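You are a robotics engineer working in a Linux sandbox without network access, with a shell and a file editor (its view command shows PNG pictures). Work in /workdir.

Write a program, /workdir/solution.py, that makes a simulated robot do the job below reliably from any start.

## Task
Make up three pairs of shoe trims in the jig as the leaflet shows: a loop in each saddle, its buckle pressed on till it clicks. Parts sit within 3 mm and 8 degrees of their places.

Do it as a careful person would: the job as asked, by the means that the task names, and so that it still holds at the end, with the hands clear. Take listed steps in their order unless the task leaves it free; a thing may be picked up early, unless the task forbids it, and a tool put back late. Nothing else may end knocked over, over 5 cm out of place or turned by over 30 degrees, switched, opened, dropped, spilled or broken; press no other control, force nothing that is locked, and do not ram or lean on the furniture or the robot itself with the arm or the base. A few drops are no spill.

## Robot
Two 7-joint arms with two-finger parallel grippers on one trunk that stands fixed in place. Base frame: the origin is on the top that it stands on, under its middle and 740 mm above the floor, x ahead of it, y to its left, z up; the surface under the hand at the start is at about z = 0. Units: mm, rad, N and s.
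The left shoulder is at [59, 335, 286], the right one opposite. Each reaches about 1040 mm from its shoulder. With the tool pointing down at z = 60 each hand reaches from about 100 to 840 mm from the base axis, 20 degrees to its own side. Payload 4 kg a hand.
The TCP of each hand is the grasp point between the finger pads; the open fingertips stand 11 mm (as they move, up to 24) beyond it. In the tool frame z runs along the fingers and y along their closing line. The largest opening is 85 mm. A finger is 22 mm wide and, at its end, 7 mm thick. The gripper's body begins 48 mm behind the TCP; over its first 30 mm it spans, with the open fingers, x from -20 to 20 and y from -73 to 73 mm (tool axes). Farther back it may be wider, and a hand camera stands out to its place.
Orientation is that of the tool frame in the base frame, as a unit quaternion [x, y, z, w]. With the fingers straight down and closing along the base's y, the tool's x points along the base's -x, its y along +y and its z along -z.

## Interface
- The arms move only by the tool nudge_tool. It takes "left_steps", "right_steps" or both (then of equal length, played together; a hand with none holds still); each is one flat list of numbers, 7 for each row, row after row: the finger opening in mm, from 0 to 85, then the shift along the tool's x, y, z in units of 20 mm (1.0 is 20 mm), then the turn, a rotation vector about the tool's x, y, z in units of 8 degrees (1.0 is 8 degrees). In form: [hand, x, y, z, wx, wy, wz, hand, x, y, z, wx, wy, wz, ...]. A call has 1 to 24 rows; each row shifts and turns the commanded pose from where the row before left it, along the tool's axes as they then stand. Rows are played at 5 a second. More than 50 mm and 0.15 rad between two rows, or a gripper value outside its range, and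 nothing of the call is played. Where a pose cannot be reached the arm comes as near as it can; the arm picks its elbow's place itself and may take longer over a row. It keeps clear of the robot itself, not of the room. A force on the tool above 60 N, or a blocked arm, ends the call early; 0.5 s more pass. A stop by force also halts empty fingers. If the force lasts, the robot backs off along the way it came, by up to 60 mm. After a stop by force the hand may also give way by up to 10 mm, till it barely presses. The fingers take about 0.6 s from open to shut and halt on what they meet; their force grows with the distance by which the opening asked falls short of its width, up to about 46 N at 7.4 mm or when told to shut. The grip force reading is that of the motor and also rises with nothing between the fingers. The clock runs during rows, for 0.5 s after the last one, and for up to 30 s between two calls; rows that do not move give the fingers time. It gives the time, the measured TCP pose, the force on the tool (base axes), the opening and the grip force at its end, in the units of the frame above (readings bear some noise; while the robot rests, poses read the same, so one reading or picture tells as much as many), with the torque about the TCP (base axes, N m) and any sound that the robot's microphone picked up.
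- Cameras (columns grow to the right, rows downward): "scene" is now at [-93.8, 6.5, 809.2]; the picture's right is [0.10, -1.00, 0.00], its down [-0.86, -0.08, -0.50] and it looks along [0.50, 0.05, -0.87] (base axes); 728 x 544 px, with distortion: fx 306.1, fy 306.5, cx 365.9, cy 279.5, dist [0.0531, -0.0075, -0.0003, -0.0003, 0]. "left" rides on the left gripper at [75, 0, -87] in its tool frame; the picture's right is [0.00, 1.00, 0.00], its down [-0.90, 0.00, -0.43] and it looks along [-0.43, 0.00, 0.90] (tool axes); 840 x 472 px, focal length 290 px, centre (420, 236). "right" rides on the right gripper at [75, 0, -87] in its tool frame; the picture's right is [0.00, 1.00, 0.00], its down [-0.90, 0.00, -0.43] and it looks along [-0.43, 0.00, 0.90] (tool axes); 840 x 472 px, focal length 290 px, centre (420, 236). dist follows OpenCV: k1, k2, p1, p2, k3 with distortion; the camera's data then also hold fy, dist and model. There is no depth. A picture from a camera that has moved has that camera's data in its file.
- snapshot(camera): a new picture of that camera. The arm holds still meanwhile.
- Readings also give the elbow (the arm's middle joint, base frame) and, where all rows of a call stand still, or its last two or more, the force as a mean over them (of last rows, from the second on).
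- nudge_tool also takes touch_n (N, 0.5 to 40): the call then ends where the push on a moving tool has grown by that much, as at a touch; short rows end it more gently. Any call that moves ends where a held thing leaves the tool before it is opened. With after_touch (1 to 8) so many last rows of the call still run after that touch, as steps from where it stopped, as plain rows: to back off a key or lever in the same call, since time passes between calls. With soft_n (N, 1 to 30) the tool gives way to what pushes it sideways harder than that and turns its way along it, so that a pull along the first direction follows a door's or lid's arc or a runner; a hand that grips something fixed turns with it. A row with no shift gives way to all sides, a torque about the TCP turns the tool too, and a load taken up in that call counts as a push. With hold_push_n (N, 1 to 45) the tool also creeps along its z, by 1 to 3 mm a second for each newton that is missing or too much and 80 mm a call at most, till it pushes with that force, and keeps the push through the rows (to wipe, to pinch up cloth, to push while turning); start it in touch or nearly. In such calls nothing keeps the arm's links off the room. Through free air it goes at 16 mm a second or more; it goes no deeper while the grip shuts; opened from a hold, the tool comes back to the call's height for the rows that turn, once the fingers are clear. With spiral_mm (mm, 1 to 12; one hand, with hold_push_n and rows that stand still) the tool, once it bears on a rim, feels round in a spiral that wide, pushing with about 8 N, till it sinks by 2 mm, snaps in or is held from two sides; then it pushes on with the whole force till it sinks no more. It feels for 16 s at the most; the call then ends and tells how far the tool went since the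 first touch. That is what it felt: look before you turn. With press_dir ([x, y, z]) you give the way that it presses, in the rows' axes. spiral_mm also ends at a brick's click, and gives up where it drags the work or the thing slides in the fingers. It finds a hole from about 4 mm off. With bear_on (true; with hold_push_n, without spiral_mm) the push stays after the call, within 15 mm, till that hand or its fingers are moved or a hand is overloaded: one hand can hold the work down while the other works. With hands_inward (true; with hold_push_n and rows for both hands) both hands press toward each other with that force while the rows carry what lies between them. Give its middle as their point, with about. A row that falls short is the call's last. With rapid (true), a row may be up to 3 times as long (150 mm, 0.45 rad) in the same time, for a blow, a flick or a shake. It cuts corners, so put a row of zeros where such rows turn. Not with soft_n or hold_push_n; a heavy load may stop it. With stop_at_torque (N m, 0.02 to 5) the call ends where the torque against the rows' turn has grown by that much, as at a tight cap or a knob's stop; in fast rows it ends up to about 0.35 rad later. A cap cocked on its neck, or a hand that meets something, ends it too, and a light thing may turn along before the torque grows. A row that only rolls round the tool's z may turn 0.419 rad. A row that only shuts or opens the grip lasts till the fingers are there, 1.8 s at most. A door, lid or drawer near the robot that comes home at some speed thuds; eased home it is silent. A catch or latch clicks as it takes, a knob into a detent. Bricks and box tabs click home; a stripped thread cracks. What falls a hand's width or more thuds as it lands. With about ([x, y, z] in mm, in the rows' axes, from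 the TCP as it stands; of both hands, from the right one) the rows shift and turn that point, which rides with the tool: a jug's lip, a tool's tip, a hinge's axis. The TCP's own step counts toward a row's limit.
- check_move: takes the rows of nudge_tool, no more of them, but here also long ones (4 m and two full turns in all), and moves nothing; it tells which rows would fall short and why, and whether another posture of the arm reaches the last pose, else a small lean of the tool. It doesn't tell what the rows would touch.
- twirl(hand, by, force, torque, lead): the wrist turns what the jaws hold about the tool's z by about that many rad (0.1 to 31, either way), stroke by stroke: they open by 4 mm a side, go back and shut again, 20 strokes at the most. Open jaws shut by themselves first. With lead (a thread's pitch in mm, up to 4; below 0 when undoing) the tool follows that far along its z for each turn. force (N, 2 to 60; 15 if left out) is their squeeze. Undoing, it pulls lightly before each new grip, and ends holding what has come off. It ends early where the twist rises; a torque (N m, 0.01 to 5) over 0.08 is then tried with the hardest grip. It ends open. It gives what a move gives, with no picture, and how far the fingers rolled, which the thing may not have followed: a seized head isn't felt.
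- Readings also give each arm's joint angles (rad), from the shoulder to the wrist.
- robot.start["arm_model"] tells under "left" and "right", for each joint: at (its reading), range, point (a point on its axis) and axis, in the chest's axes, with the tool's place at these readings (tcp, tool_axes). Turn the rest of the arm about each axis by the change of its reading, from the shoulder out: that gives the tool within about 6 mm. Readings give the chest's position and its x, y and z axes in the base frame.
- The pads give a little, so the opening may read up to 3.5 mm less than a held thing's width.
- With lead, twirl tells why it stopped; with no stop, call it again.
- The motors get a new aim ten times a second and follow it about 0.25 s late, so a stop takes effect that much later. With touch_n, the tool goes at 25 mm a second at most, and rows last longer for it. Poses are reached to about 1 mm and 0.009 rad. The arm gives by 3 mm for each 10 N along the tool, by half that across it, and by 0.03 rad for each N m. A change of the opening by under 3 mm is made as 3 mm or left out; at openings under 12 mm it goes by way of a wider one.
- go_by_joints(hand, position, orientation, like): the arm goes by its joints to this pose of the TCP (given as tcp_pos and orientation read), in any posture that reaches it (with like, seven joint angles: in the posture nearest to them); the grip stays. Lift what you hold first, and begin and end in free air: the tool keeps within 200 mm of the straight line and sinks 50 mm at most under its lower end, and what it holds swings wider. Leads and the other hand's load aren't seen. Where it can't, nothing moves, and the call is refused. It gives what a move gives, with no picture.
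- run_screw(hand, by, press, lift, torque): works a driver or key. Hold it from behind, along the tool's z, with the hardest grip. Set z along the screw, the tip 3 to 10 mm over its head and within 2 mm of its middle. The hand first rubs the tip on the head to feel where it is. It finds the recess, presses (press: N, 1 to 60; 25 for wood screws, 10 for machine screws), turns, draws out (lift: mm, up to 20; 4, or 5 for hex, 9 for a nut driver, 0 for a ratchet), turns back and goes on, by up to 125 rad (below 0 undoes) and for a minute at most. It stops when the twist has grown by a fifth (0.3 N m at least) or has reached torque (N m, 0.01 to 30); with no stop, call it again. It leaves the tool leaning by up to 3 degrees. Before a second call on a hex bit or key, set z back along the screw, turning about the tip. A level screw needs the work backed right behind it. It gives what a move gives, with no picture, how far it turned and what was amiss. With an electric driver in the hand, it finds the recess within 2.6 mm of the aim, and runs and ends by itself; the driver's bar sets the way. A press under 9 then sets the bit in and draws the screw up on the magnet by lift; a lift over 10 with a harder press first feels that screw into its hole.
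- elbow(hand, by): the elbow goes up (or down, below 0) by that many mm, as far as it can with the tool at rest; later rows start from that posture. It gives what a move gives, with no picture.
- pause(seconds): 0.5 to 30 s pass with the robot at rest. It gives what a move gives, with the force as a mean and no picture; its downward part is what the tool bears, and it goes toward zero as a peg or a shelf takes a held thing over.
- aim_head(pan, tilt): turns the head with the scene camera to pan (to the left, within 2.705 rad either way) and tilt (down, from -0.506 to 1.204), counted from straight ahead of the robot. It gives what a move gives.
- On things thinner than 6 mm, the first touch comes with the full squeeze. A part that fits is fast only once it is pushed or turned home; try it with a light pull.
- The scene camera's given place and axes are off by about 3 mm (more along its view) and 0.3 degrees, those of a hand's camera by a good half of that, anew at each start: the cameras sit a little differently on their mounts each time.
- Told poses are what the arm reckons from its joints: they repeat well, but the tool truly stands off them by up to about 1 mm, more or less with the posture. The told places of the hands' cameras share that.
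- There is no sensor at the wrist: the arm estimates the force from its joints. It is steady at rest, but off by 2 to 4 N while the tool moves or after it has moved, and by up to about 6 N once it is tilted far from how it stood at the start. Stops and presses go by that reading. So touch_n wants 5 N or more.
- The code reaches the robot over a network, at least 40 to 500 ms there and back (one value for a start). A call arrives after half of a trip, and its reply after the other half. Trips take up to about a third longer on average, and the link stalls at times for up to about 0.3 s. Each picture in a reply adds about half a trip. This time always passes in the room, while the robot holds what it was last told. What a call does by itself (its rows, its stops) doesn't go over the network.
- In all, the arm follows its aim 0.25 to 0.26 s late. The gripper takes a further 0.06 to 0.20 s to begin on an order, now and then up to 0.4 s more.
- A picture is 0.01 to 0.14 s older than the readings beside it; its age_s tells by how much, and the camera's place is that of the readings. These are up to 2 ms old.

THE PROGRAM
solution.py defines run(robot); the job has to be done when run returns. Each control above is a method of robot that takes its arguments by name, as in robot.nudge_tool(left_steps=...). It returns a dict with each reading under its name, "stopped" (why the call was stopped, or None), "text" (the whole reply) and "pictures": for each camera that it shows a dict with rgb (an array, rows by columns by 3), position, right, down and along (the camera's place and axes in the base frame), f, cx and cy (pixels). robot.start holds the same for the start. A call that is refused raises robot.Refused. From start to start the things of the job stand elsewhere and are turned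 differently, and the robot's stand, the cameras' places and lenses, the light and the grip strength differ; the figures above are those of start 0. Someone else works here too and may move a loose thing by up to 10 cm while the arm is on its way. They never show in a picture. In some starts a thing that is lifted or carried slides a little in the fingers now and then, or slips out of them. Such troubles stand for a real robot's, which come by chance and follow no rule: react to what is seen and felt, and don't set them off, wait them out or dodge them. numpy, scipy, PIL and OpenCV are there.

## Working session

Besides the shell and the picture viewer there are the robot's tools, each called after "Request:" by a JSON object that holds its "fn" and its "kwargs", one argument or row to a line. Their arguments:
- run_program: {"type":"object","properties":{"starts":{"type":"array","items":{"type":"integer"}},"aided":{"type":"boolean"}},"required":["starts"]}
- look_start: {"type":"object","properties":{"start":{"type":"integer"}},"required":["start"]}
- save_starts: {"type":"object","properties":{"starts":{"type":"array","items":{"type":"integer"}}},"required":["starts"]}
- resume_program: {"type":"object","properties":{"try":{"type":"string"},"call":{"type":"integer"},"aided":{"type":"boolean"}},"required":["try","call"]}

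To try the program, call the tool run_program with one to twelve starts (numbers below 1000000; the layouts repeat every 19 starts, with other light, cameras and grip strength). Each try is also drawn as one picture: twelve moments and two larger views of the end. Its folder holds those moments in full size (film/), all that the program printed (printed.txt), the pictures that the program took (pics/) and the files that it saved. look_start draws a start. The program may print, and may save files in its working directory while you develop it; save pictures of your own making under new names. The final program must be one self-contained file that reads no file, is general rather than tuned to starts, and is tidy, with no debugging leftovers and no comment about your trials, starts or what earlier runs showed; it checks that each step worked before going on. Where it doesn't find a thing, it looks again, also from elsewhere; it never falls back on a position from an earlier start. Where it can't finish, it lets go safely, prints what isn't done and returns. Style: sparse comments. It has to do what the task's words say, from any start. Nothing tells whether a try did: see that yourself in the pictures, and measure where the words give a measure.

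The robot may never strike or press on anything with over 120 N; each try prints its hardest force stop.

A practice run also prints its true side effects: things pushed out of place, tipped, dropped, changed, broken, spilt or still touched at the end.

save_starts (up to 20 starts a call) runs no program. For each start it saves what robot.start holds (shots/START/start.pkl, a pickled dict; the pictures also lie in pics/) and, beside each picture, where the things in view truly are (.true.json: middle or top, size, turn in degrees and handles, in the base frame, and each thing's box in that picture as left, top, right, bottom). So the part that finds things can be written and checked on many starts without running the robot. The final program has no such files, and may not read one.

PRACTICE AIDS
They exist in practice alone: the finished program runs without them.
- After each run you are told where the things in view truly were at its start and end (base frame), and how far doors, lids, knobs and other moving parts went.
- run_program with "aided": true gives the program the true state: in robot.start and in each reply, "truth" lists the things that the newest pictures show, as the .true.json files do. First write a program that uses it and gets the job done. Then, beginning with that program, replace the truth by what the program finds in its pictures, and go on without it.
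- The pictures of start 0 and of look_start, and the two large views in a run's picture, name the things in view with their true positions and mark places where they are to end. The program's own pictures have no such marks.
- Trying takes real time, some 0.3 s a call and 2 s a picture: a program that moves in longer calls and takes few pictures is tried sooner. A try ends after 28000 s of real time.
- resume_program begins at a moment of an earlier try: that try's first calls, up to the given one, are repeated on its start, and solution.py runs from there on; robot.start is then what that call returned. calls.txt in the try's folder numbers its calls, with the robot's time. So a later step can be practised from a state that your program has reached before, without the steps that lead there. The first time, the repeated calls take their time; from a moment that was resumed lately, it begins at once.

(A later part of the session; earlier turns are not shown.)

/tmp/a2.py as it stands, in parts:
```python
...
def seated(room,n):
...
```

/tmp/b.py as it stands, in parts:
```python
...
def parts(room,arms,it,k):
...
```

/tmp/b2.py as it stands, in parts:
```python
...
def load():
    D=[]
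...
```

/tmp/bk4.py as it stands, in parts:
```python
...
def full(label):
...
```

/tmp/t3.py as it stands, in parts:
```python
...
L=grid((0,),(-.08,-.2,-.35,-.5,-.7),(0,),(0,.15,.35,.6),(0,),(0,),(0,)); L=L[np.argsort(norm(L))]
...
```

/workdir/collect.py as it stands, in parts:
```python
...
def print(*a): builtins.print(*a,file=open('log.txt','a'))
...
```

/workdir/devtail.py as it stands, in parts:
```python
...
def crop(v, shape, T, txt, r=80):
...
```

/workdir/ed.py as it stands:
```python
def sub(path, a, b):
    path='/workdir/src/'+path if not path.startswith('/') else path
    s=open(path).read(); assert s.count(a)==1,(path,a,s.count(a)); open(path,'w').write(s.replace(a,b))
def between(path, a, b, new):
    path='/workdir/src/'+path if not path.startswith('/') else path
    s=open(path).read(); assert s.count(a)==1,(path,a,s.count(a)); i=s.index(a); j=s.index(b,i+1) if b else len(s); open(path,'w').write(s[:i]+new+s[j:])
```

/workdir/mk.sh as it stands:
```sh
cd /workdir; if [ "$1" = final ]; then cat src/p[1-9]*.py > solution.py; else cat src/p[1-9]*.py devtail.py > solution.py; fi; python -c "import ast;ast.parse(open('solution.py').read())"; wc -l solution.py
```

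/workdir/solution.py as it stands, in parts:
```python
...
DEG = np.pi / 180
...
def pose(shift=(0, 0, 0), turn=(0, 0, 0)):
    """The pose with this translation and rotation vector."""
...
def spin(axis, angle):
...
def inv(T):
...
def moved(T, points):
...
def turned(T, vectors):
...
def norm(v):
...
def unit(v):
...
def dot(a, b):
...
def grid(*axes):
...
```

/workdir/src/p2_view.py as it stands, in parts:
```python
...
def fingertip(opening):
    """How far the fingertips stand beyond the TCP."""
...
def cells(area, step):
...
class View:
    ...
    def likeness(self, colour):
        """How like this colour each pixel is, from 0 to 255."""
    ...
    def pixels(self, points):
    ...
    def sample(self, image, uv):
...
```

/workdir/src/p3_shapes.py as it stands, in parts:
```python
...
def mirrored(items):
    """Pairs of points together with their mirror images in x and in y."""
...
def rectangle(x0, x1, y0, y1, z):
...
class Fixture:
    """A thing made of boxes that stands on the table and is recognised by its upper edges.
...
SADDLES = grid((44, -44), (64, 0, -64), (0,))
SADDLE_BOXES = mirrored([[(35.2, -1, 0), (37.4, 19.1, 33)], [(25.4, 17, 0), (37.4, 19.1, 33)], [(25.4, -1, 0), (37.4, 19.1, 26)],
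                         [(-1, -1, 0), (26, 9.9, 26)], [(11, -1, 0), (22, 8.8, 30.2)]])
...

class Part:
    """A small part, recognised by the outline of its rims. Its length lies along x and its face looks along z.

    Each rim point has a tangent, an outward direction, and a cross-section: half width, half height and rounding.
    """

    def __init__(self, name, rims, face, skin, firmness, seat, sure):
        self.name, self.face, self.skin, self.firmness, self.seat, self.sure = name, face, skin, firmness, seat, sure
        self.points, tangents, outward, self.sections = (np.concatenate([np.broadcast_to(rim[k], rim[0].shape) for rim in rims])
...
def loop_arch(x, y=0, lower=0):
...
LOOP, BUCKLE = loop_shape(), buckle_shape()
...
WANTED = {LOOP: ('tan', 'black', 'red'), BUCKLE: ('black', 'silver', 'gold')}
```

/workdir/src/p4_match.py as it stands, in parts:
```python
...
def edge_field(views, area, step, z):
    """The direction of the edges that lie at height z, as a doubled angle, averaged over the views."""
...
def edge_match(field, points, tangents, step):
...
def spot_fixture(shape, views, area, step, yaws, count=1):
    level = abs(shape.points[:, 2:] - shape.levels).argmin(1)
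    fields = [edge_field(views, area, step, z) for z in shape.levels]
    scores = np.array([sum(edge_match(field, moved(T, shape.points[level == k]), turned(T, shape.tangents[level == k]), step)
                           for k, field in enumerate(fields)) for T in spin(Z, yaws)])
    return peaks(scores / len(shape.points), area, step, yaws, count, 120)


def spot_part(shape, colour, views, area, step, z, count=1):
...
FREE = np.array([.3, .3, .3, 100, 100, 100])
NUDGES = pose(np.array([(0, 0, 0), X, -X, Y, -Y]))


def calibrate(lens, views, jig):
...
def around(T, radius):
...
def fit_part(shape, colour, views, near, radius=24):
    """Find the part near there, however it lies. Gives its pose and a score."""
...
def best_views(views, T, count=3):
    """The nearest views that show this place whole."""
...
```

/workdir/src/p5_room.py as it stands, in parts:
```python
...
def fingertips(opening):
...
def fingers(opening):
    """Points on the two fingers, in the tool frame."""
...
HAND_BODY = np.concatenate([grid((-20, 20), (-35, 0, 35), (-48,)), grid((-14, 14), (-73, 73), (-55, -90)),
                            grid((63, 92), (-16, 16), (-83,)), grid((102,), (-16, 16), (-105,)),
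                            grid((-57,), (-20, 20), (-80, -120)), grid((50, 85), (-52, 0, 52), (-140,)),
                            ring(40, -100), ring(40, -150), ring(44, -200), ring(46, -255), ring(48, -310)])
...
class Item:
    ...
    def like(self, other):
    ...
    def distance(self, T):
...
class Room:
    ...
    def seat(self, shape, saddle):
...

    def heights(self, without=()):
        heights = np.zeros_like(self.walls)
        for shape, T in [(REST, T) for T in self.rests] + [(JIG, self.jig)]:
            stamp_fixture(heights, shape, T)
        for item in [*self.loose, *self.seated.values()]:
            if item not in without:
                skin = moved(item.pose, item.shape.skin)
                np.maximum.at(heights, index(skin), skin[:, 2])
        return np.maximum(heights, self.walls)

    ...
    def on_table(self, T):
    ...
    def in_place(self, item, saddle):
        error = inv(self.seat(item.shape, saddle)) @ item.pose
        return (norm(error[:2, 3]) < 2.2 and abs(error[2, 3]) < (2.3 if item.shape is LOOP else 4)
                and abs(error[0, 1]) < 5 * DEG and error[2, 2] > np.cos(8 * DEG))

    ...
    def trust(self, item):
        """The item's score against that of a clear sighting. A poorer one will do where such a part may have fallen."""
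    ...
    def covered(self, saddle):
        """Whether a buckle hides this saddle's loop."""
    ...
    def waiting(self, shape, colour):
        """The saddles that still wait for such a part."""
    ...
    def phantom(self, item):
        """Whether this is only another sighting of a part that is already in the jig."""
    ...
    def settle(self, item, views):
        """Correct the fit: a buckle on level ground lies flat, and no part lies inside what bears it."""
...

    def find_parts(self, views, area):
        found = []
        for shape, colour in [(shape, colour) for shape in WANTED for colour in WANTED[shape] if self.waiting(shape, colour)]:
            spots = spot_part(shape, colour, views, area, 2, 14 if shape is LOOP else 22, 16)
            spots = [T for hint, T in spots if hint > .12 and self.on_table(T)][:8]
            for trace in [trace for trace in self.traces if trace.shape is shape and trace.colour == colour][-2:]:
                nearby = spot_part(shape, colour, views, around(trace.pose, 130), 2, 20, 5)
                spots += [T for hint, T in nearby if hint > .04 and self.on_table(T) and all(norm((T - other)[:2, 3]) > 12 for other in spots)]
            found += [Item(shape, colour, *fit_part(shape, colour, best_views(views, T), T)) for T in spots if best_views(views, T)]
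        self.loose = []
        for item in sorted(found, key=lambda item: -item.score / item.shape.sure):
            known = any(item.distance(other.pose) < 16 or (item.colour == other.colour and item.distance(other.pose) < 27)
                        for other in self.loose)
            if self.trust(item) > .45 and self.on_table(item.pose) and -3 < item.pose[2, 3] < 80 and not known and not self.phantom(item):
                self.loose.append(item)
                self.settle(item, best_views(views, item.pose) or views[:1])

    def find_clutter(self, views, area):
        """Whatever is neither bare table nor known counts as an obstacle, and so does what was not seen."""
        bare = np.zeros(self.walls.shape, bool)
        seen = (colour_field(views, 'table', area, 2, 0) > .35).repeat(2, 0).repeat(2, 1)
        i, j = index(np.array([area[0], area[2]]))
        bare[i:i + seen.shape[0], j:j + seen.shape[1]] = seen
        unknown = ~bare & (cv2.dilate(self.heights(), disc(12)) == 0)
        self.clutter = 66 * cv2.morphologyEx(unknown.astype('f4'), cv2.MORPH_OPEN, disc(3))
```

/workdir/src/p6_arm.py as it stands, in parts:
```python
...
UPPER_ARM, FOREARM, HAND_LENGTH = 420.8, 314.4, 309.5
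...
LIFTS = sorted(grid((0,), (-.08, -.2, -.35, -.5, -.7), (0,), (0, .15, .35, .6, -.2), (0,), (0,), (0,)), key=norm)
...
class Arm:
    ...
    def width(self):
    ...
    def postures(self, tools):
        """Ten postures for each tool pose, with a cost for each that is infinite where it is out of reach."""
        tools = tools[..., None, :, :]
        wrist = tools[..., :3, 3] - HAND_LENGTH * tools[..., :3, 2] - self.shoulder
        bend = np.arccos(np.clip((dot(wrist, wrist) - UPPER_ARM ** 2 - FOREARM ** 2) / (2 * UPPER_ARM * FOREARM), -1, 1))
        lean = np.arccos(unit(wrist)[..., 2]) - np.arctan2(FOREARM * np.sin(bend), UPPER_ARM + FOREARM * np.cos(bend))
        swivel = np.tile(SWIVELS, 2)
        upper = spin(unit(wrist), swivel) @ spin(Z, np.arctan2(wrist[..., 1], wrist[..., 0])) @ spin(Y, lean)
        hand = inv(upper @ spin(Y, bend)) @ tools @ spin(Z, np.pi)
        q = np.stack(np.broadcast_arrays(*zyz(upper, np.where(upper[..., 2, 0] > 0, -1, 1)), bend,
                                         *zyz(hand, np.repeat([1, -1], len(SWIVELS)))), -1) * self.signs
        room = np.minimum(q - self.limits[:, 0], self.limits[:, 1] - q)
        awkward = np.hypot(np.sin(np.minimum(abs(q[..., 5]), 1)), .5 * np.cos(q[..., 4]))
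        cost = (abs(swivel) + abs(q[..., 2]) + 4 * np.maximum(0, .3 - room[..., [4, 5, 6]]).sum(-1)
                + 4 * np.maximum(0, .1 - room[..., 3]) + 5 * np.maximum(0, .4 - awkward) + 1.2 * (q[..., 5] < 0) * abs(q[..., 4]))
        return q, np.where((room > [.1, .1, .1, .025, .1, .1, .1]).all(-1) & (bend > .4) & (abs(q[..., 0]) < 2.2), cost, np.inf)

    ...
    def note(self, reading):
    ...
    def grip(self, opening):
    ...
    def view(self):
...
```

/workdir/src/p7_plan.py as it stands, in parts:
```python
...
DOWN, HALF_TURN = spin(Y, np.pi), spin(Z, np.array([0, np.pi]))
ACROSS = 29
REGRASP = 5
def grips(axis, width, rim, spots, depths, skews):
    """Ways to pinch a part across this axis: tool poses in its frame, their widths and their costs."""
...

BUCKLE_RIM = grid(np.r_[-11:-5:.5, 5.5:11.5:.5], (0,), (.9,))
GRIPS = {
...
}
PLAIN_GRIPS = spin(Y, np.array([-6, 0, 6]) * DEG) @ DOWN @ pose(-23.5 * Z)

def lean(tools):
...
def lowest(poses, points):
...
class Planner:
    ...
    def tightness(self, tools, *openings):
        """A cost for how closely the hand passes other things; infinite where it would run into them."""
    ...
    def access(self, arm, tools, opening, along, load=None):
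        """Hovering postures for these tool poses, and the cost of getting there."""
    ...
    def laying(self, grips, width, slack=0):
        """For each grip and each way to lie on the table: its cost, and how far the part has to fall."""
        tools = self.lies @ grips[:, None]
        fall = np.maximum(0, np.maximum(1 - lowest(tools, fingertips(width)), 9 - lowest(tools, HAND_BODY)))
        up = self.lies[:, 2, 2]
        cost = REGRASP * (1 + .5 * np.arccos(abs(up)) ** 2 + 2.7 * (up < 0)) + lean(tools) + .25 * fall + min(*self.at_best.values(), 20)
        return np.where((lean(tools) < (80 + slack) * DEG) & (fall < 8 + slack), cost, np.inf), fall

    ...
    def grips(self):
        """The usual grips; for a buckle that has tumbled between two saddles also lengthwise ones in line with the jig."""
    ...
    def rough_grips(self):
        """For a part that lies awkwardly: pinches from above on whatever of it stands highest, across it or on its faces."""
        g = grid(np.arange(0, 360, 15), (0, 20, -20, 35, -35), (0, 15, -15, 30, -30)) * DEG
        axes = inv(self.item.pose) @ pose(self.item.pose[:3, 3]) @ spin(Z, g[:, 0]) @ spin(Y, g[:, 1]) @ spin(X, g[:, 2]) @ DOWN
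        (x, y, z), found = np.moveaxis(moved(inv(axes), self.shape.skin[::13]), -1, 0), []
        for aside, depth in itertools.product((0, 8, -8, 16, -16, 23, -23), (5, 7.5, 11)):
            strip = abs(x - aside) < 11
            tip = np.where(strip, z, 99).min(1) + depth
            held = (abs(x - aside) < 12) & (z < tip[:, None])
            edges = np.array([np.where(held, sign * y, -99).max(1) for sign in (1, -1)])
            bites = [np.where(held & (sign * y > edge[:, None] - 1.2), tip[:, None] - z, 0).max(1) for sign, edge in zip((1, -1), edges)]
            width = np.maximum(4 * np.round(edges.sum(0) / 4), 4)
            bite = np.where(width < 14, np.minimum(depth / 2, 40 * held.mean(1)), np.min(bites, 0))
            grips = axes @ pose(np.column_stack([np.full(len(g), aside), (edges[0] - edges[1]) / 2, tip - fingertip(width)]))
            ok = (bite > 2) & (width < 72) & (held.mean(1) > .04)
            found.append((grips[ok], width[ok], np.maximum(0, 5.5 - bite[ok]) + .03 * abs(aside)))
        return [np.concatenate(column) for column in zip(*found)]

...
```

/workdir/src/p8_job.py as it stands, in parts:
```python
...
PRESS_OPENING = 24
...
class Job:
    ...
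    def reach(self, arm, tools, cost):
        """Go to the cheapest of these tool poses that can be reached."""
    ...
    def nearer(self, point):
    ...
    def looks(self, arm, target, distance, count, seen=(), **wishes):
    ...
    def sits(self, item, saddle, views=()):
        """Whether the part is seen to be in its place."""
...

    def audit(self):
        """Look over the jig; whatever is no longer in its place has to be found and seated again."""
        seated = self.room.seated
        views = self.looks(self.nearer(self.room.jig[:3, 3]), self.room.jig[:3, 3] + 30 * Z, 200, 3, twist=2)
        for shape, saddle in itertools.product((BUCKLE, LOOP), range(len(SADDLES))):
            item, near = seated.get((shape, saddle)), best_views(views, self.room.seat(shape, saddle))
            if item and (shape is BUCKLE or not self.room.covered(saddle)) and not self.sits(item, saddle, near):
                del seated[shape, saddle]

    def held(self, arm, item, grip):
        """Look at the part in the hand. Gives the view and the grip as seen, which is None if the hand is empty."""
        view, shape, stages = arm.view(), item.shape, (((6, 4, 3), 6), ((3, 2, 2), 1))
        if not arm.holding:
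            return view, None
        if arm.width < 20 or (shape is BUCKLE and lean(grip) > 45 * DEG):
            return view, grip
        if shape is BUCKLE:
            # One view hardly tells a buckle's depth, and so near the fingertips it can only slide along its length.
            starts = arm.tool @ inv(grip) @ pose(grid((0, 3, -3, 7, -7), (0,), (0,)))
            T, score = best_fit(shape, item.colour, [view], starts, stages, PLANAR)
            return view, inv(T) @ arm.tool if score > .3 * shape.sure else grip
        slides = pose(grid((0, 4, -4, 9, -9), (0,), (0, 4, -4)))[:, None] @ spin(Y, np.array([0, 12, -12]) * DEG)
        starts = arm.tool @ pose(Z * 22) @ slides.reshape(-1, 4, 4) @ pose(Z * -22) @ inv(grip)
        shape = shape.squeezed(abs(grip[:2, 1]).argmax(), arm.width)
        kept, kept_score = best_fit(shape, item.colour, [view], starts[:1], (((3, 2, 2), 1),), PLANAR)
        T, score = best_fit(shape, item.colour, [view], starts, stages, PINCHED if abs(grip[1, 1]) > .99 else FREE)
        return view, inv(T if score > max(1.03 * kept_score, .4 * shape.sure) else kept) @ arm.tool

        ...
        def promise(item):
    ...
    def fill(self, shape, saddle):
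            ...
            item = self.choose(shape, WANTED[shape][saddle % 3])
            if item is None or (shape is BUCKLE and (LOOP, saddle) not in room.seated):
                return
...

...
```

```bash
cd /workdir; python - <<'E'
from ed import *
sub('p5_room.py',"abs(error[2, 3]) < (2.3 if item.shape is LOOP else 4)","-2.3 < error[2, 3] < (2.3 if item.shape is LOOP else 4)")
between('p8_job.py','    def audit(self):','    def held(','''    def confirm(self, shape, saddle, views=()):
        """Whether that part of the trim is still there. If not, it has to be found and seated again."""
        item = self.room.seated.get((shape, saddle))
        if item and (shape is BUCKLE or not self.room.covered(saddle)) and not self.sits(item, saddle, views):
            del self.room.seated[shape, saddle]
        return (shape, saddle) in self.room.seated

    def audit(self):
        middle = self.room.jig[:3, 3]
        views = self.looks(self.nearer(middle), middle + 30 * Z, 200, 3, twist=2)
        for shape, saddle in itertools.product((BUCKLE, LOOP), range(len(SADDLES))):
            self.confirm(shape, saddle, best_views(views, self.room.seat(shape, saddle)))

''')
sub('p8_job.py',"if item is None or (shape is BUCKLE and (LOOP, saddle) not in room.seated):","if item is None or (shape is BUCKLE and not self.confirm(LOOP, saddle)):")
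E
ls shots | tr '\n' ' '; ls shots/3/pics; python - <<'E'
import json,glob,numpy as np
from PIL import Image, ImageDraw
ims=[]
for s in sorted(glob.glob('/workdir/shots/*'),key=lambda p:int(p.split('/')[-1])):
    t=json.load(open(s+'/pics/000_scene.true.json'))
    t=t if isinstance(t,list) else t.get('things',t)
    im=Image.open(s+'/pics/000_scene.png').convert('RGB')
    for x in t:
        if x['name']=='leaflet':
            b=x.get('box') or x.get('box_px'); c=im.crop([int(v) for v in b]).resize((230,170),Image.BICUBIC); ImageDraw.Draw(c).text((2,2),s.split('/')[-1],fill=(255,0,0)); ims.append(c)
W=7; H=(len(ims)+W-1)//W
M=Image.new('RGB',(230*W,170*H))
for i,c in enumerate(ims): M.paste(c,(230*(i%W),170*(i//W)))
M.save('/tmp/leaf.png'); print(len(ims),M.size)
E
```

```text
0 1 10 1017 11 12 13 14 15 16 17 18 19 2 20 3 36 39 4 5 58 6 7 8 9 000_left.json
000_left.png
000_left.true.json
000_right.json
000_right.png
000_right.true.json
000_scene.json
000_scene.png
000_scene.true.json
25 (1610, 680)
```

View /tmp/leaf.png

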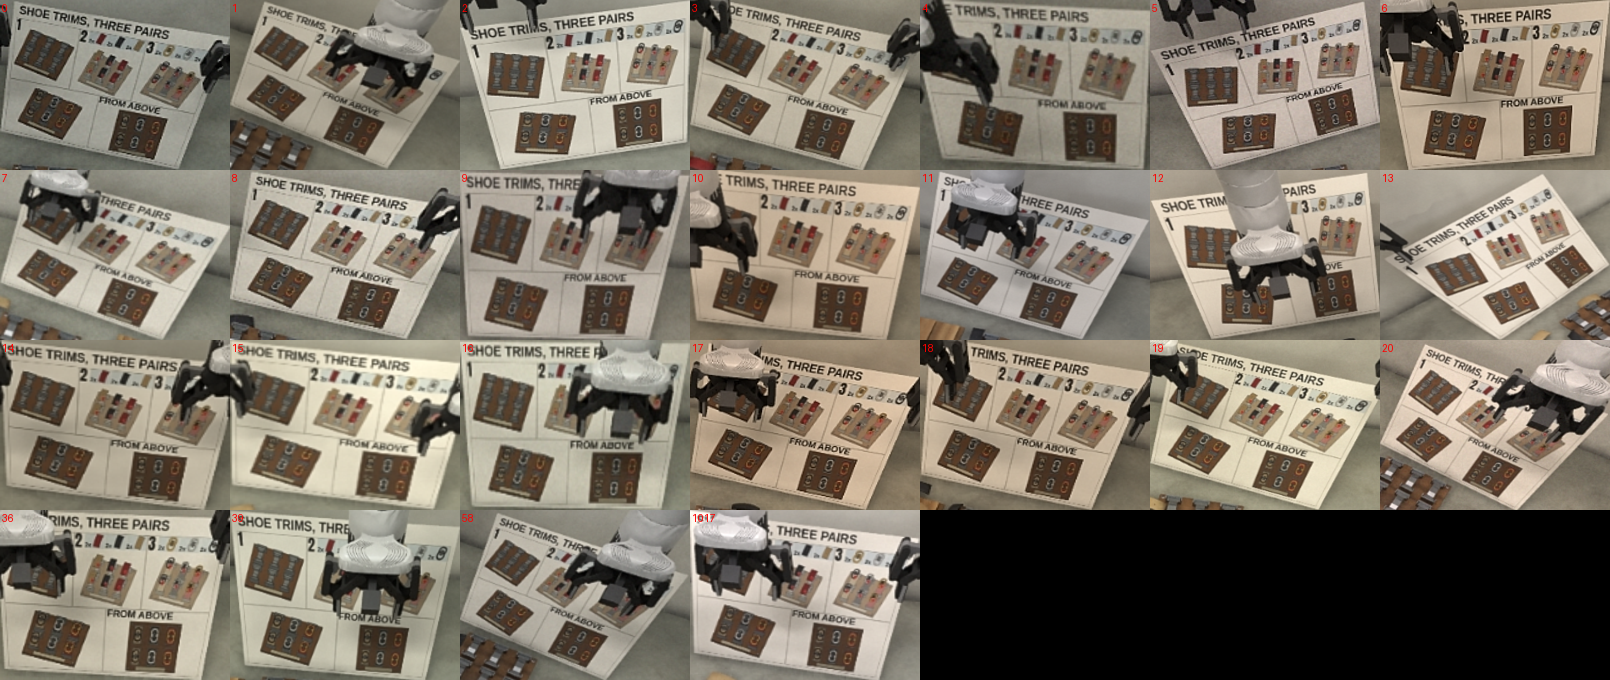

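```bash
cd /workdir; awk 'length>120{print FILENAME":"FNR": "length}' src/*.py | wc -l; awk 'length>130' src/*.py | wc -l; awk 'length>140' src/*.py | wc -l; sh mk.sh final; python - <<'E'
import ast,re,collections
s=open('/workdir/solution.py').read(); t=ast.parse(s)
names=collections.Counter(re.findall(r'\w+',s))
for n in ast.walk(t):
    if isinstance(n,(ast.FunctionDef,ast.ClassDef)) and names[n.name]<2: print('unused',n.name)
    if isinstance(n,ast.FunctionDef):
        loads={m.id for m in ast.walk(n) if isinstance(m,ast.Name) and isinstance(m.ctx,ast.Load)}
        st={m.id for m in ast.walk(n) if isinstance(m,ast.Name) and isinstance(m.ctx,ast.Store)}|{a.arg for a in n.args.args}
        u=st-loads-{'_','self'}
        if u: print(n.name,'unused locals',u)
for n in t.body:
    if isinstance(n,ast.Assign):
        for m in ast.walk(n.targets[0]):
            if isinstance(m,ast.Name) and names[m.id]<2: print('unused',m.id)
at=collections.Counter(m.attr for m in ast.walk(t) if isinstance(m,ast.Attribute) and isinstance(m.ctx,ast.Load))
print({m.attr for m in ast.walk(t) if isinstance(m,ast.Attribute) and isinstance(m.ctx,ast.Store) and not at[m.attr]})
E
which black autopep8 yapf ruff
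```

```text
59
20
2
1665 solution.py
set()which: no black in (/usr/local/sbin:/usr/local/bin:/usr/sbin:/usr/bin:/sbin:/bin)
which: no autopep8 in (/usr/local/sbin:/usr/local/bin:/usr/sbin:/usr/bin:/sbin:/bin)
which: no yapf in (/usr/local/sbin:/usr/local/bin:/usr/sbin:/usr/bin:/sbin:/bin)
which: no ruff in (/usr/local/sbin:/usr/local/bin:/usr/sbin:/usr/bin:/sbin:/bin)
```

```bash
cd /workdir; cp -r src bak/src_f; cat > /tmp/wrap.py <<'E'
import tokenize,io,glob,ast
W=120
def wrap(src):
    skip=set()
    while True:
        lines=src.split('\n')
        long=[i for i,l in enumerate(lines) if len(l)>W and l not in skip]
        if not long: return src,skip
        i=long[0]; L=lines[i]
        stack=[]; cands=[]; toks=list(tokenize.generate_tokens(io.StringIO(src).readline))
        for k,t in enumerate(toks):
            if t.start[0]==i+1 and stack and t.start[1]>len(L)-len(L.lstrip()):
                prev=toks[k-1]
                pen=None
                if t.string=='for' : pen=0
                elif t.string=='if': pen=.1
                elif prev.string==',': pen=.3
                elif t.string in('and','or'): pen=.2
                elif t.string in '+&|' and t.string: pen=.5
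                elif t.string=='@': pen=.7
                if pen is not None:
                    ind=stack[-1]+1
                    if t.start[1]<=W and ind+len(L)-t.start[1]<=W and t.start[1]-ind>8:
                        cands.append((len(stack)+pen-t.start[1]/1000,t.start[1],ind))
            if t.type==tokenize.OP and t.string in '([{': stack.append(t.start[1])
            elif t.type==tokenize.OP and t.string in ')]}': stack.pop()
        if not cands: skip.add(L); continue
        _,c,ind=min(cands)
        lines[i:i+1]=[L[:c].rstrip(),' '*ind+L[c:]]
        src='\n'.join(lines)
for f in sorted(glob.glob('/workdir/src/p*.py')):
    s=open(f).read(); n,skip=wrap(s)
    assert ast.dump(ast.parse(s))==ast.dump(ast.parse(n))
    open('/tmp/w_'+f.split('/')[-1],'w').write(n)
E
python /tmp/wrap.py; for f in src/p*.py; do diff $f /tmp/w_$(basename $f) | grep '^>' | cut -c3-; done; echo ------; awk 'length>120' /tmp/w_p*.py
```

```text
    return np.stack(np.meshgrid(np.arange(area[0], area[1], step), np.arange(area[2], area[3], step), indexing='ij'),
                    -1)
SADDLE_BOXES = mirrored([[(35.2, -1, 0), (37.4, 19.1, 33)], [(25.4, 17, 0), (37.4, 19.1, 33)],
                         [(25.4, -1, 0), (37.4, 19.1, 26)],
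                             + [rectangle(x - 4.6, x + 4.6, y - 1.05, y + 1.05, 33)[::2]
                                for x, y in grid((30, -30), (18.05, -18.05))])
REST = Fixture(np.array([[(-95, -80, 0), (95, 80, 6)]] + [[(-88, y - 9, 0), (88, y + 9, 18)] for y in (-60, 0, 60)],
                        float),
               np.concatenate([rectangle(-95, 95, -79.7, 79.7, 5.5)]
                              + [rectangle(-88, 88, y - 8.8, y + 8.8, 17.8) for y in (-60, 0, 60)]),
        self.points, tangents, outward, self.sections = (np.concatenate([np.broadcast_to(rim[k], rim[0].shape)
                                                                         for rim in rims])
    rims = [(centre, tangents, outward, (.35, 0, 2.05)),
            (centre[inner], tangents[inner], -outward[inner], (.35, 0, 2.05))]
        rims += [(grid((s * 10.5,), (-4, -1.5, 1.5, 4), (2.6,)), Y, s * X, 0),
                 (grid((-9, -6, 6, 9), (s * 5.55,), (3.1,)), X, s * Y, 0),
        weight = known * (eye[2] / (dot(cells(area, step) - eye[:2], cells(area, step) - eye[:2])
                                    + eye[2] ** 2) * 300) ** 2
    scores = np.array([sum(edge_match(field, moved(T, shape.points[level == k]), turned(T, shape.tangents[level == k]),
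                                      step)
    rate = turned(camera, np.concatenate([across, -dot(across, p[..., :2])[..., None] / depth],
                                         -1)) * view.focal[0] / depth
    offset = steps[k[..., 0]] + step * np.clip(.5 * (before - after) / np.minimum(before - 2 * at + after, -1e-6), -1,
                                               1)
LEANS = pose(turn=np.array([(0, 0, 0), (22, 0, 0), (-22, 0, 0), (0, 18, 0), (0, -18, 0), (50, 0, 0),
                            (-50, 0, 0)]) * DEG)
    like = np.min([view.sample(cv2.dilate(view.likeness(colour), None), view.pixels(points)) for view in views],
                  0) / 255
    spots = sorted(((s, T) for level in spots for s, T in level if norm(T[:2, 3] - near[:2, 3]) < radius),
                   key=lambda spot: -spot[0])
        return any(item.shape is BUCKLE and item.distance(self.seat(BUCKLE, saddle)) < 30
                   for item in [*self.loose, *self.seated.values()])
        return [saddle for saddle in range(len(SADDLES))
                if WANTED[shape][saddle % 3] == colour and (shape, saddle) not in self.seated]
                item.pose = best_fit(BUCKLE, item.colour, views, pose(-Z * excess) @ flat @ NUDGES,
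                                     (((4, 3, 3, 2, 2), 1),), PLANAR)[0]
        for shape, colour in [(shape, colour) for shape in WANTED
                              for colour in WANTED[shape] if self.waiting(shape, colour)]:
                spots += [T for hint, T in nearby
                          if hint > .04 and self.on_table(T) and all(norm((T - other)[:2, 3]) > 12 for other in spots)]
            found += [Item(shape, colour, *fit_part(shape, colour, best_views(views, T), T))
                      for T in spots if best_views(views, T)]
            known = any(item.distance(other.pose) < 16
                        or (item.colour == other.colour and item.distance(other.pose) < 27)
        return pose(self.reading[f'{self.name}_tcp_pos'],
                    Rotation.from_quat(self.reading[f'{self.name}_orientation']).as_rotvec())
        return (pose(self.shoulder) @ spin(Z, a[0]) @ spin(Y, a[1]) @ pose(Z * UPPER_ARM, a[2][..., None] * Z)
                @ spin(Y, a[3])
                @ pose(Z * FOREARM, a[4][..., None] * Z) @ spin(Y, a[5])
                @ pose(Z * HAND_LENGTH, (a[6] + np.pi)[..., None] * Z))
        bend = np.arccos(np.clip((dot(wrist, wrist) - UPPER_ARM ** 2 - FOREARM ** 2) / (2 * UPPER_ARM * FOREARM), -1,
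                                 1))
                + 4 * np.maximum(0, .1 - room[..., 3]) + 5 * np.maximum(0, .4 - awkward)
                + 1.2 * (q[..., 5] < 0) * abs(q[..., 4]))
        return q, np.where((room > [.1, .1, .1, .025, .1, .1, .1]).all(-1) & (bend > .4) & (abs(q[..., 0]) < 2.2),
                           cost, np.inf)
        ways += [[start + lift, goal + lift, goal]
                 for lift in LIFTS if max(start[3], goal[3]) + lift[3] < self.limits[3, 1] - .03]
        return np.column_stack([np.full(n, self.opening), shifts / 20,
                                np.tile(turn / n / (8 * DEG), (n, 1))]).ravel().tolist()
        return self.note(self.robot.nudge_tool(**{f'{self.name}_steps': [float(self.opening), 0, 0, 0, 0, 0,
                                                                         0] * rows}, **options))
    hold = (np.clip((tip - contact[..., 2] - aside[:, None]) / (max(depths) / 3), 0,
                    1) * (abs(contact[..., 0]) < 11)).sum(1)
        grips(Y, ACROSS, loop_arch(np.arange(-32, 33), 0, 1.4),
              loop_arch(np.array([0, 7, -7, 14, -14, 21, -21]), 0, 1.4),
        grips(X, 65.6, grid((0,), range(-14, 15), (-3.4,)), grid((0,), (0, 6, -6), (-3.4,)), (1, 2, 4, 7, 11),
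              (0, 8, -8, 16, -16)))],
        digits = moved(tools, np.concatenate([fingertips(opening) for opening in openings[:-1]]
                                             + [fingers(openings[-1])]))
        cost = REGRASP * (1 + .5 * np.arccos(abs(up)) ** 2
                          + 2.7 * (up < 0)) + lean(tools) + .25 * fall + min(*self.at_best.values(), 20)
        way = .002 * (norm(spots - self.item.pose[:3, 3])
                      + norm(spots - self.room.jig[:3, 3])) + .03 * np.maximum(0, 65 - space)
        way += sum(2.5 * np.exp(-(norm((spots - trace.pose[:3, 3])[:, :2]) / 60) ** 2)
                   for trace in self.room.traces[:-1] if trace.like(self.item))
        for arms, grip in ((seaters, pose(Z * 28) @ DOWN @ HALF_TURN),
                           (self.arms, pose([[25, 0, 23]], Y * 62 * DEG) @ DOWN)):
        extra = inv(T) @ middle @ pose(g[:, :3],
                                       g[:, 3:] * Z) @ DOWN, np.full(len(g), 55.2), 2 + .2 * abs(g[:, 1]) + .5 * g[:, 2]
            bites = [np.where(held & (sign * y > edge[:, None] - 1.2), tip[:, None] - z, 0).max(1)
                     for sign, edge in zip((1, -1), edges)]
            grips = axes @ pose(np.column_stack([np.full(len(g), aside), (edges[0] - edges[1]) / 2,
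                                                 tip - fingertip(width)]))
            cost = costs[chosen] + lean(tools) + .25 * (6.5 - margin) + self.tightness(tools, width, width + margin,
                                                                                       opening)
                    options.append((cost[i] + access[i] + bias(arm), direct[i], laid[i] + 1,
                                    (arm, some[i], width, opening, q[i])))
            if direct > laid and not any(arm is other and norm(grip[:3, :3] - like[:3, :3]).max() < .15
                                         for other, like in weighed):
PRESSES = (pose(-63 * Z) @ spin(Y, np.arange(-8, 9, 2) * DEG)[:, None] @ pose(67 * Z) @ spin(Z, np.pi / 2) @ HALF_TURN
           @ DOWN
        places = pose(grid((210, 300), (590 * arm.side,),
                           (300,)))[:, None] @ spin(Z, np.arange(0, 360, 30) * DEG) @ DOWN
            items = [item for item in self.room.loose
                     if item.shape is shape and item.colour == colour and promise(item) > .2]
------
    """Fit the camera's seat on the hand and the jig's pose together. Gives that pose and the share of edges that agree."""
            if self.trust(item) > .45 and self.on_table(item.pose) and -3 < item.pose[2, 3] < 80 and not known and not self.phantom(item):
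                ok |= (norm(tools[:, :3, 3] - tools[0, :3, 3]) < 50) & (np.cumsum(ok) == 0) & (tools[:, 2, 3] > tools[0, 2, 3] - 2)
        """Places on bare table, and what it costs to take the part further from there if it lies face up or face down."""
        """The usual grips; for a buckle that has tumbled between two saddles also lengthwise ones in line with the jig."""
        """For a part that lies awkwardly: pinches from above on whatever of it stands highest, across it or on its faces."""
        axes = inv(self.item.pose) @ pose(self.item.pose[:3, 3]) @ spin(Z, g[:, 0]) @ spin(Y, g[:, 1]) @ spin(X, g[:, 2]) @ DOWN
        """The best way to push the part into the open with the shut fingers: (start, end, hovering posture), or None."""
        rays = pose(target) @ spin(Z, g[:, 1]) @ spin(Y, np.pi - g[:, 0]) @ spin(Z, g[:, 2]) @ pose(-Z * distance * g[:, 3:])
        """A last look before gripping. If that misses a part for the second time in the same place, the view is to blame."""
        """Bring the hand down to this pose, or a little beyond, until it touches. Gives how far above it the hand stands then."""
```

```bash
cd /workdir; sh mk.sh final; cp solution.py /tmp/before.py; python - <<'E'
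from ed import *
import re
def line(f, start, new, n=1):
    """replace n whole lines, the first of which (stripped) starts with `start`"""
    p='/workdir/src/'+f; L=open(p).read().split('\n')
    k=[i for i,l in enumerate(L) if l.strip().startswith(start)]; assert len(k)==1,(f,start,k)
    i=k[0]; ind=L[i][:len(L[i])-len(L[i].lstrip())]
    L[i:i+n]=[ind+x if x else '' for x in new.split('\n')]; open(p,'w').write('\n'.join(L))
f='p2_view.py'
line(f,'return np.stack(np.meshgrid(np.arange(area[0]',"xs, ys = np.arange(area[0], area[1], step), np.arange(area[2], area[3], step)\nreturn np.stack(np.meshgrid(xs, ys, indexing='ij'), -1)")
f='p3_shapes.py'
between(f,'SADDLE_BOXES = ','class Part:','''SADDLE_BOXES = mirrored([[(35.2, -1, 0), (37.4, 19.1, 33)], [(25.4, 17, 0), (37.4, 19.1, 33)],
                         [(25.4, -1, 0), (37.4, 19.1, 26)], [(-1, -1, 0), (26, 9.9, 26)],
                         [(11, -1, 0), (22, 8.8, 30.2)]])
SADDLE_RIMS = np.concatenate(
    [rectangle(x - 1.1, x + 1.1, -17, 17, 33)[1::2] for x in (36.3, -36.3)]
    + [rectangle(x - 4.6, x + 4.6, y - 1.05, y + 1.05, 33)[::2] for x, y in grid((30, -30), (18.05, -18.05))])
JIG = Fixture(np.concatenate([[[(-106, -100, 0), (93, 100, 12)]]] + [SADDLE_BOXES + s for s in SADDLES]),
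              np.concatenate([rectangle(-105.9, 93.1, -99.7, 99.7, 11.3), rectangle(-102.6, -86.5, -60, 60, 12.5)]
                             + [SADDLE_RIMS + s for s in SADDLES]), levels=(12, 33), bright_above=12)
RAILS = (-60, 0, 60)
REST = Fixture(np.array([[(-95, -80, 0), (95, 80, 6)]] + [[(-88, y - 9, 0), (88, y + 9, 18)] for y in RAILS], float),
               np.concatenate([rectangle(-95, 95, -79.7, 79.7, 5.5)]
                              + [rectangle(-88, 88, y - 8.8, y + 8.8, 17.8) for y in RAILS]), levels=(6, 18))


''')
line(f,'self.points, tangents, outward, self.sections',"self.points, tangents, outward, self.sections = (\n    np.concatenate([np.broadcast_to(rim[k], rim[0].shape) for rim in rims]) for k in range(4))",2)
line(f,'rims = [(centre, tangents',"section = (.35, 0, 2.05)\nrims = [(centre, tangents, outward, section), (centre[inner], tangents[inner], -outward[inner], section)]")
line(f,'rims += [(grid((s * 10.5',"rims += [(grid((s * 10.5,), (-4, -1.5, 1.5, 4), (2.6,)), Y, s * X, 0),\n         (grid((-9, -6, 6, 9), (s * 5.55,), (3.1,)), X, s * Y, 0),")
f='p4_match.py'
line(f,'weight = known * (eye[2]',"aside = cells(area, step) - eye[:2]\nweight = known * (eye[2] / (dot(aside, aside) + eye[2] ** 2) * 300) ** 2")
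line(f,'fields = [edge_field(views',"layers = [(edge_field(views, area, step, z), shape.points[level == k], shape.tangents[level == k])\n          for k, z in enumerate(shape.levels)]\nscores = np.array([sum(edge_match(field, moved(T, points), turned(T, tangents), step)\n                       for field, points, tangents in layers) for T in spin(Z, yaws)])",3)
line(f,'rate = turned(camera, np.concatenate',"normal = np.concatenate([across, -dot(across, p[..., :2])[..., None] / depth], -1)\nrate = turned(camera, normal) * view.focal[0] / depth")
line(f,'offset = steps[k[..., 0]]',"vertex = .5 * (before - after) / np.minimum(before - 2 * at + after, -1e-6)\noffset = steps[k[..., 0]] + step * np.clip(vertex, -1, 1)")
line(f,'LEANS = ',"LEANS = pose(turn=np.concatenate([np.outer((0, 22, -22, 50, -50), X), np.outer((18, -18), Y)]) * DEG)")
line(f,'like = np.min([view.sample(cv2.dilate',"like = [view.sample(cv2.dilate(view.likeness(colour), None), view.pixels(points)) for view in views]\nlike = np.min(like, 0) / 255")
line(f,'spots = sorted(((s, T) for level',"spots = [(score, T) for level in spots for score, T in level if norm(T[:2, 3] - near[:2, 3]) < radius]\nspots.sort(key=lambda spot: -spot[0])")
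line(f,'"""Fit the camera','"""Fit the camera\'s seat and the jig\'s pose together. Gives that pose and the share of edges that agree."""')
sub(f,"NUDGES = pose(np.array([(0, 0, 0), X, -X, Y, -Y]))\n","NUDGES = pose(np.array([(0, 0, 0), X, -X, Y, -Y]))\nPOLISH = (((4, 3, 3, 2, 2), 1),)\n")
sub(f,"\nFLAT = ","\n# How stiffly a fit resists each shift and turn.\nFLAT = ")
for g in ('p4_match.py','p5_room.py','p8_job.py'):
    p='/workdir/src/'+g; s=open(p).read(); s=s.replace(", (((4, 3, 3, 2, 2), 1),),",", POLISH,"); open(p,'w').write(s)
f='p5_room.py'
sub(f,"    def heights(self, without=()):","    def parts(self):\n        return [*self.loose, *self.seated.values()]\n\n    def heights(self, without=()):")
sub(f,"for item in [*self.loose, *self.seated.values()]:","for item in self.parts():")
sub(f,"for item in [*self.loose, *self.seated.values()])","for item in self.parts())")
line(f,'return [saddle for saddle in range',"return [saddle for saddle in range(len(SADDLES))\n        if WANTED[shape][saddle % 3] == colour and (shape, saddle) not in self.seated]")
between(f,'    def find_parts(','    def find_clutter(','''    def sightings(self, shape, colour, views, area):
        """What may be such a part. Fainter hints count near where one was last handled."""
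        spots = spot_part(shape, colour, views, area, 2, 14 if shape is LOOP else 22, 16)
        spots = [T for hint, T in spots if hint > .12 and self.on_table(T)][:8]
        for trace in [trace for trace in self.traces if trace.shape is shape and trace.colour == colour][-2:]:
            for hint, T in spot_part(shape, colour, views, around(trace.pose, 130), 2, 20, 5):
                if hint > .04 and self.on_table(T) and all(norm((T - other)[:2, 3]) > 12 for other in spots):
                    spots.append(T)
        spots = [(best_views(views, T), T) for T in spots]
        return [Item(shape, colour, *fit_part(shape, colour, near, T)) for near, T in spots if near]

    def find_parts(self, views, area):
        kinds = [(shape, colour) for shape in WANTED for colour in WANTED[shape] if self.waiting(shape, colour)]
        found = [item for kind in kinds for item in self.sightings(*kind, views, area)]
        self.loose = []
        for item in sorted(found, key=lambda item: -item.score / item.shape.sure):
            known = any(item.distance(other.pose) < (27 if item.colour == other.colour else 16) for other in self.loose)
            likely = self.trust(item) > .45 and self.on_table(item.pose) and -3 < item.pose[2, 3] < 80
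            if likely and not known and not self.phantom(item):
                self.loose.append(item)
                self.settle(item, best_views(views, item.pose) or views[:1])

''')
f='p6_arm.py'
line(f,"return pose(self.reading[f'{self.name}_tcp_pos']","turn = Rotation.from_quat(self.reading[f'{self.name}_orientation']).as_rotvec()\nreturn pose(self.reading[f'{self.name}_tcp_pos'], turn)")
line(f,"return (pose(self.shoulder) @ spin(Z, a[0])","elbow = pose(self.shoulder) @ spin(Z, a[0]) @ spin(Y, a[1]) @ pose(Z * UPPER_ARM, a[2][..., None] * Z)\nwrist = elbow @ spin(Y, a[3]) @ pose(Z * FOREARM, a[4][..., None] * Z)\nreturn wrist @ spin(Y, a[5]) @ pose(Z * HAND_LENGTH, (a[6] + np.pi)[..., None] * Z)",2)
line(f,"bend = np.arccos(np.clip((dot","cosine = (dot(wrist, wrist) - UPPER_ARM ** 2 - FOREARM ** 2) / (2 * UPPER_ARM * FOREARM)\nbend = np.arccos(np.clip(cosine, -1, 1))")
line(f,"cost = (abs(swivel) + abs(q[..., 2])","cramped = np.maximum(0, .3 - room[..., 4:]).sum(-1) + np.maximum(0, .1 - room[..., 3])\ncost = (abs(swivel) + abs(q[..., 2]) + 4 * cramped + 5 * np.maximum(0, .4 - awkward)\n        + 1.2 * (q[..., 5] < 0) * abs(q[..., 4]))\npossible = (room > [.1, .1, .1, .025, .1, .1, .1]).all(-1) & (bend > .4) & (abs(q[..., 0]) < 2.2)\nreturn q, np.where(possible, cost, np.inf)",3)
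sub(f,"lean = np.arccos(unit(wrist)","slant = np.arccos(unit(wrist)"); sub(f,"@ spin(Y, lean)","@ spin(Y, slant)")
line(f,"ok |= (norm(tools","gone = tools[:, :3, 3] - tools[0, :3, 3]\nok |= (norm(gone) < 50) & (gone[:, 2] > -2) & (np.cumsum(ok) == 0)")
line(f,"ways += [[start + lift","ways += [[start + lift, goal + lift, goal] for lift in LIFTS\n         if max(start[3], goal[3]) + lift[3] < self.limits[3, 1] - .03]")
line(f,"return np.column_stack([np.full(n, self.opening)","turns = np.tile(turn / n / (8 * DEG), (n, 1))\nreturn np.column_stack([np.full(n, self.opening), shifts / 20, turns]).ravel().tolist()")
line(f,"return self.note(self.robot.nudge_tool(**{f'{self.name}_steps': [float","steps = [float(self.opening), 0, 0, 0, 0, 0, 0] * rows\nreturn self.note(self.robot.nudge_tool(**{f'{self.name}_steps': steps}, **options))")
f='p7_plan.py'
line(f,"hold = (np.clip((tip - contact","bite = np.clip((tip - contact[..., 2] - aside[:, None]) / (max(depths) / 3), 0, 1)\nhold = (bite * (abs(contact[..., 0]) < 11)).sum(1)")
between(f,"BUCKLE_RIM = ","PLAIN_GRIPS = ",'''def joined(*tables):
    return [np.concatenate(column) for column in zip(*tables)]


LOOP_RIM, LOOP_END = loop_arch(np.arange(-32, 33), 0, 1.4), grid((0,), range(-14, 15), (-3.4,))
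BUCKLE_RIM, BUCKLE_END = grid(np.r_[-11:-5:.5, 5.5:11.5:.5], (0,), (.9,)), grid((0,), range(-5, 6), (-3,))
GRIPS = {
    LOOP: joined(
        grips(Y, ACROSS, LOOP_RIM, loop_arch([0, 7, -7, 14, -14, 21, -21], 0, 1.4), (3.5, 5.5, 7.8, 11), (0, 15, -15)),
        grips(Y, ACROSS, LOOP_RIM, grid((20, -20), (0,), (-7, -8.5)), (5.5, 7.8), (0,)),
        grips(X, 65.6, LOOP_END, grid((0,), (0, 6, -6), (-3.4,)), (1, 2, 4, 7, 11), (0, 8, -8, 16, -16))),
    BUCKLE: joined(
        grips(Y, ACROSS, BUCKLE_RIM, np.array([.9 * Z]), (2.8, 3.6, 6), (0, 12, -12)),
        grips(Y, ACROSS, BUCKLE_RIM, grid((5, -5, 8, -8), (0,), (-7.6, -8.2, -8.8)), (3.6,), (0,)),
        grips(X, 55.2, BUCKLE_END, np.array([-3 * Z]), (5.5, 8, 11), (0, 8, -8, 16, -16))),
}
''')
line(f,"TILTS = ","TILTS = np.concatenate([spin(X, np.r_[0, 25, -25, 50, -50] * DEG), spin(Y, np.r_[25, -25, 50, -50, 62, -62] * DEG)])")
line(f,"digits = moved(tools, np.concatenate","digits = moved(tools, np.concatenate([*map(fingertips, openings[:-1]), fingers(openings[-1])]))")
line(f,"fall = np.maximum(0, np.maximum(","fall = np.maximum(0, np.maximum(1 - lowest(tools, fingertips(width)), 9 - lowest(tools, HAND_BODY)))")
line(f,"cost = REGRASP * (1 + .5","regrasps = 1 + .5 * np.arccos(abs(up)) ** 2 + 2.7 * (up < 0)\ncost = REGRASP * regrasps + lean(tools) + .25 * fall + min(*self.at_best.values(), 20)")
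line(f,'"""Places on bare table','"""Places on bare table, and the cost of going on from there with the part face up and face down."""')
line(f,"way = .002 * (norm(spots","way = .002 * (norm(spots - self.item.pose[:3, 3]) + norm(spots - self.room.jig[:3, 3]))\nway += .03 * np.maximum(0, 65 - space)\nfor trace in filter(self.item.like, self.room.traces[:-1]):\n    way += 2.5 * np.exp(-(norm((spots - trace.pose[:3, 3])[:, :2]) / 60) ** 2)",2)
line(f,"for arms, grip in ((seaters","upright, slanting = pose(Z * 28) @ DOWN @ HALF_TURN, pose([[25, 0, 23]], Y * 62 * DEG) @ DOWN\nfor arms, grip in ((seaters, upright), (self.arms, slanting)):")
line(f,'"""The usual grips','"""The usual grips; for a buckle that lies between two saddles also lengthwise ones in line with the jig."""')
line(f,"extra = inv(T) @ middle","lengthwise = inv(T) @ middle @ pose(g[:, :3], g[:, 3:] * Z) @ DOWN\nreturn joined(GRIPS[BUCKLE], (lengthwise, np.full(len(g), 55.2), 2 + .2 * abs(g[:, 1]) + .5 * g[:, 2]))",2)
line(f,'"""For a part that lies awkwardly','"""For a part that lies awkwardly: pinches from above on whatever of it stands highest."""')
line(f,"axes = inv(self.item.pose)","turns = spin(Z, g[:, 0]) @ spin(Y, g[:, 1]) @ spin(X, g[:, 2]) @ DOWN\naxes = inv(self.item.pose) @ pose(self.item.pose[:3, 3]) @ turns")
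line(f,"bites = [np.where(held","bites = [np.where(held & (sign * y > edge[:, None] - 1.2), tip[:, None] - z, 0).max(1)\n         for sign, edge in zip((1, -1), edges)]")
line(f,"grips = axes @ pose(np.column_stack","shifts = np.column_stack([np.full(len(g), aside), (edges[0] - edges[1]) / 2, tip - fingertip(width)])")
sub(f,"found.append((grips[ok], width[ok], np.maximum(0, 5.5 - bite[ok]) + .03 * abs(aside)))","found.append((axes[ok] @ pose(shifts[ok]), width[ok], np.maximum(0, 5.5 - bite[ok]) + .03 * abs(aside)))")
sub(f,"return [np.concatenate(column) for column in zip(*found)]","return joined(*found)")
line(f,"cost = costs[chosen] + lean(tools)","cost = costs[chosen] + lean(tools) + .25 * (6.5 - margin)\ncost += self.tightness(tools, width, width + margin, opening)")
line(f,"options.append((cost[i] + access[i]","plan = arm, some[i], width, opening, q[i]\noptions.append((cost[i] + access[i] + bias(arm), direct[i], laid[i] + 1, plan))")
line(f,"if direct > laid and not any","repeated = any(arm is other and norm(grip[:3, :3] - like[:3, :3]).max() < .15 for other, like in weighed)\nif direct > laid and not repeated:")
line(f,'"""The best way to push the part','"""How to push the part into the open with the shut fingers: (start, end, hovering posture), or None."""')
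f='p8_job.py'
line(f,"PRESSES = (","PRESSES = (pose(-63 * Z) @ spin(Y, np.arange(-8, 9, 2) * DEG)[:, None] @ pose(67 * Z) @ spin(Z, np.pi / 2)\n           @ HALF_TURN @ DOWN @ pose(-Z * fingertip(PRESS_OPENING))).reshape(-1, 4, 4)",2)
line(f,"places = pose(grid((210, 300)","places = pose(grid((210, 300), (590 * arm.side,), (300,)))\ntools = places[:, None] @ spin(Z, np.arange(0, 360, 30) * DEG) @ DOWN\nreturn self.reach(arm, tools.reshape(-1, 4, 4), 0)",2)
line(f,"items = [item for item in self.room.loose","items = [item for item in self.room.loose\n         if item.shape is shape and item.colour == colour and promise(item) > .2]")
line(f,"rays = pose(target) @ spin","directions = spin(Z, g[:, 1]) @ spin(Y, np.pi - g[:, 0]) @ spin(Z, g[:, 2])\nrays = pose(target) @ directions @ pose(-Z * distance * g[:, 3:])")
line(f,'"""A last look before gripping','"""A last look before gripping. If it misses a part twice in the same place, the view is to blame."""')
line(f,'"""Bring the hand down to this pose','"""Lower the hand to this pose, or a little beyond, until it touches. Gives its height above the pose."""')
E
sh mk.sh final; awk 'length>120' solution.py; cat > /tmp/cmp.py <<'E'
import numpy as np, importlib.util
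def load(p,n):
    s=importlib.util.spec_from_file_location(n,p); m=importlib.util.module_from_spec(s); s.loader.exec_module(m); return m
a,b=load('/tmp/before.py','a'),load('/workdir/solution.py','b')
for k,v in vars(a).items():
    if isinstance(v,np.ndarray) and not np.allclose(v,getattr(b,k)): print('differs',k)
for s in ('LOOP','BUCKLE'):
    for x,y in zip(a.GRIPS[getattr(a,s)],b.GRIPS[getattr(b,s)]): assert np.allclose(x,y)
for s in ('LOOP','BUCKLE','JIG','REST'):
    for k,v in vars(getattr(a,s)).items():
        if isinstance(v,np.ndarray): assert np.allclose(v,getattr(getattr(b,s),k)),(s,k)
print('ok')
E
python /tmp/cmp.py; sh mk.sh; timeout 500 python /tmp/t2.py 1 2>&1 | sed 's/ [0-9]*s$//' | diff - <(sed 's/ [0-9]*s$//' /tmp/o1.txt) && echo same
```

```text
1665 solution.py
1714 solution.py
differs LEANS
differs LIES
ok
1809 solution.py
same
```

```bash
cd /workdir; sh mk.sh final; cp solution.py bak/final_1.py; grep -n "print\|open(" solution.py
```

```text
1714 solution.py
1710:            print(f'Had to stop: {trouble!r}')
1712:        print(f'Not done: the {WANTED[shape][saddle % 3]} {shape.name} of the {("far", "near")[saddle // 3]} row.')
1714:        print('All six trims are made up.')
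```

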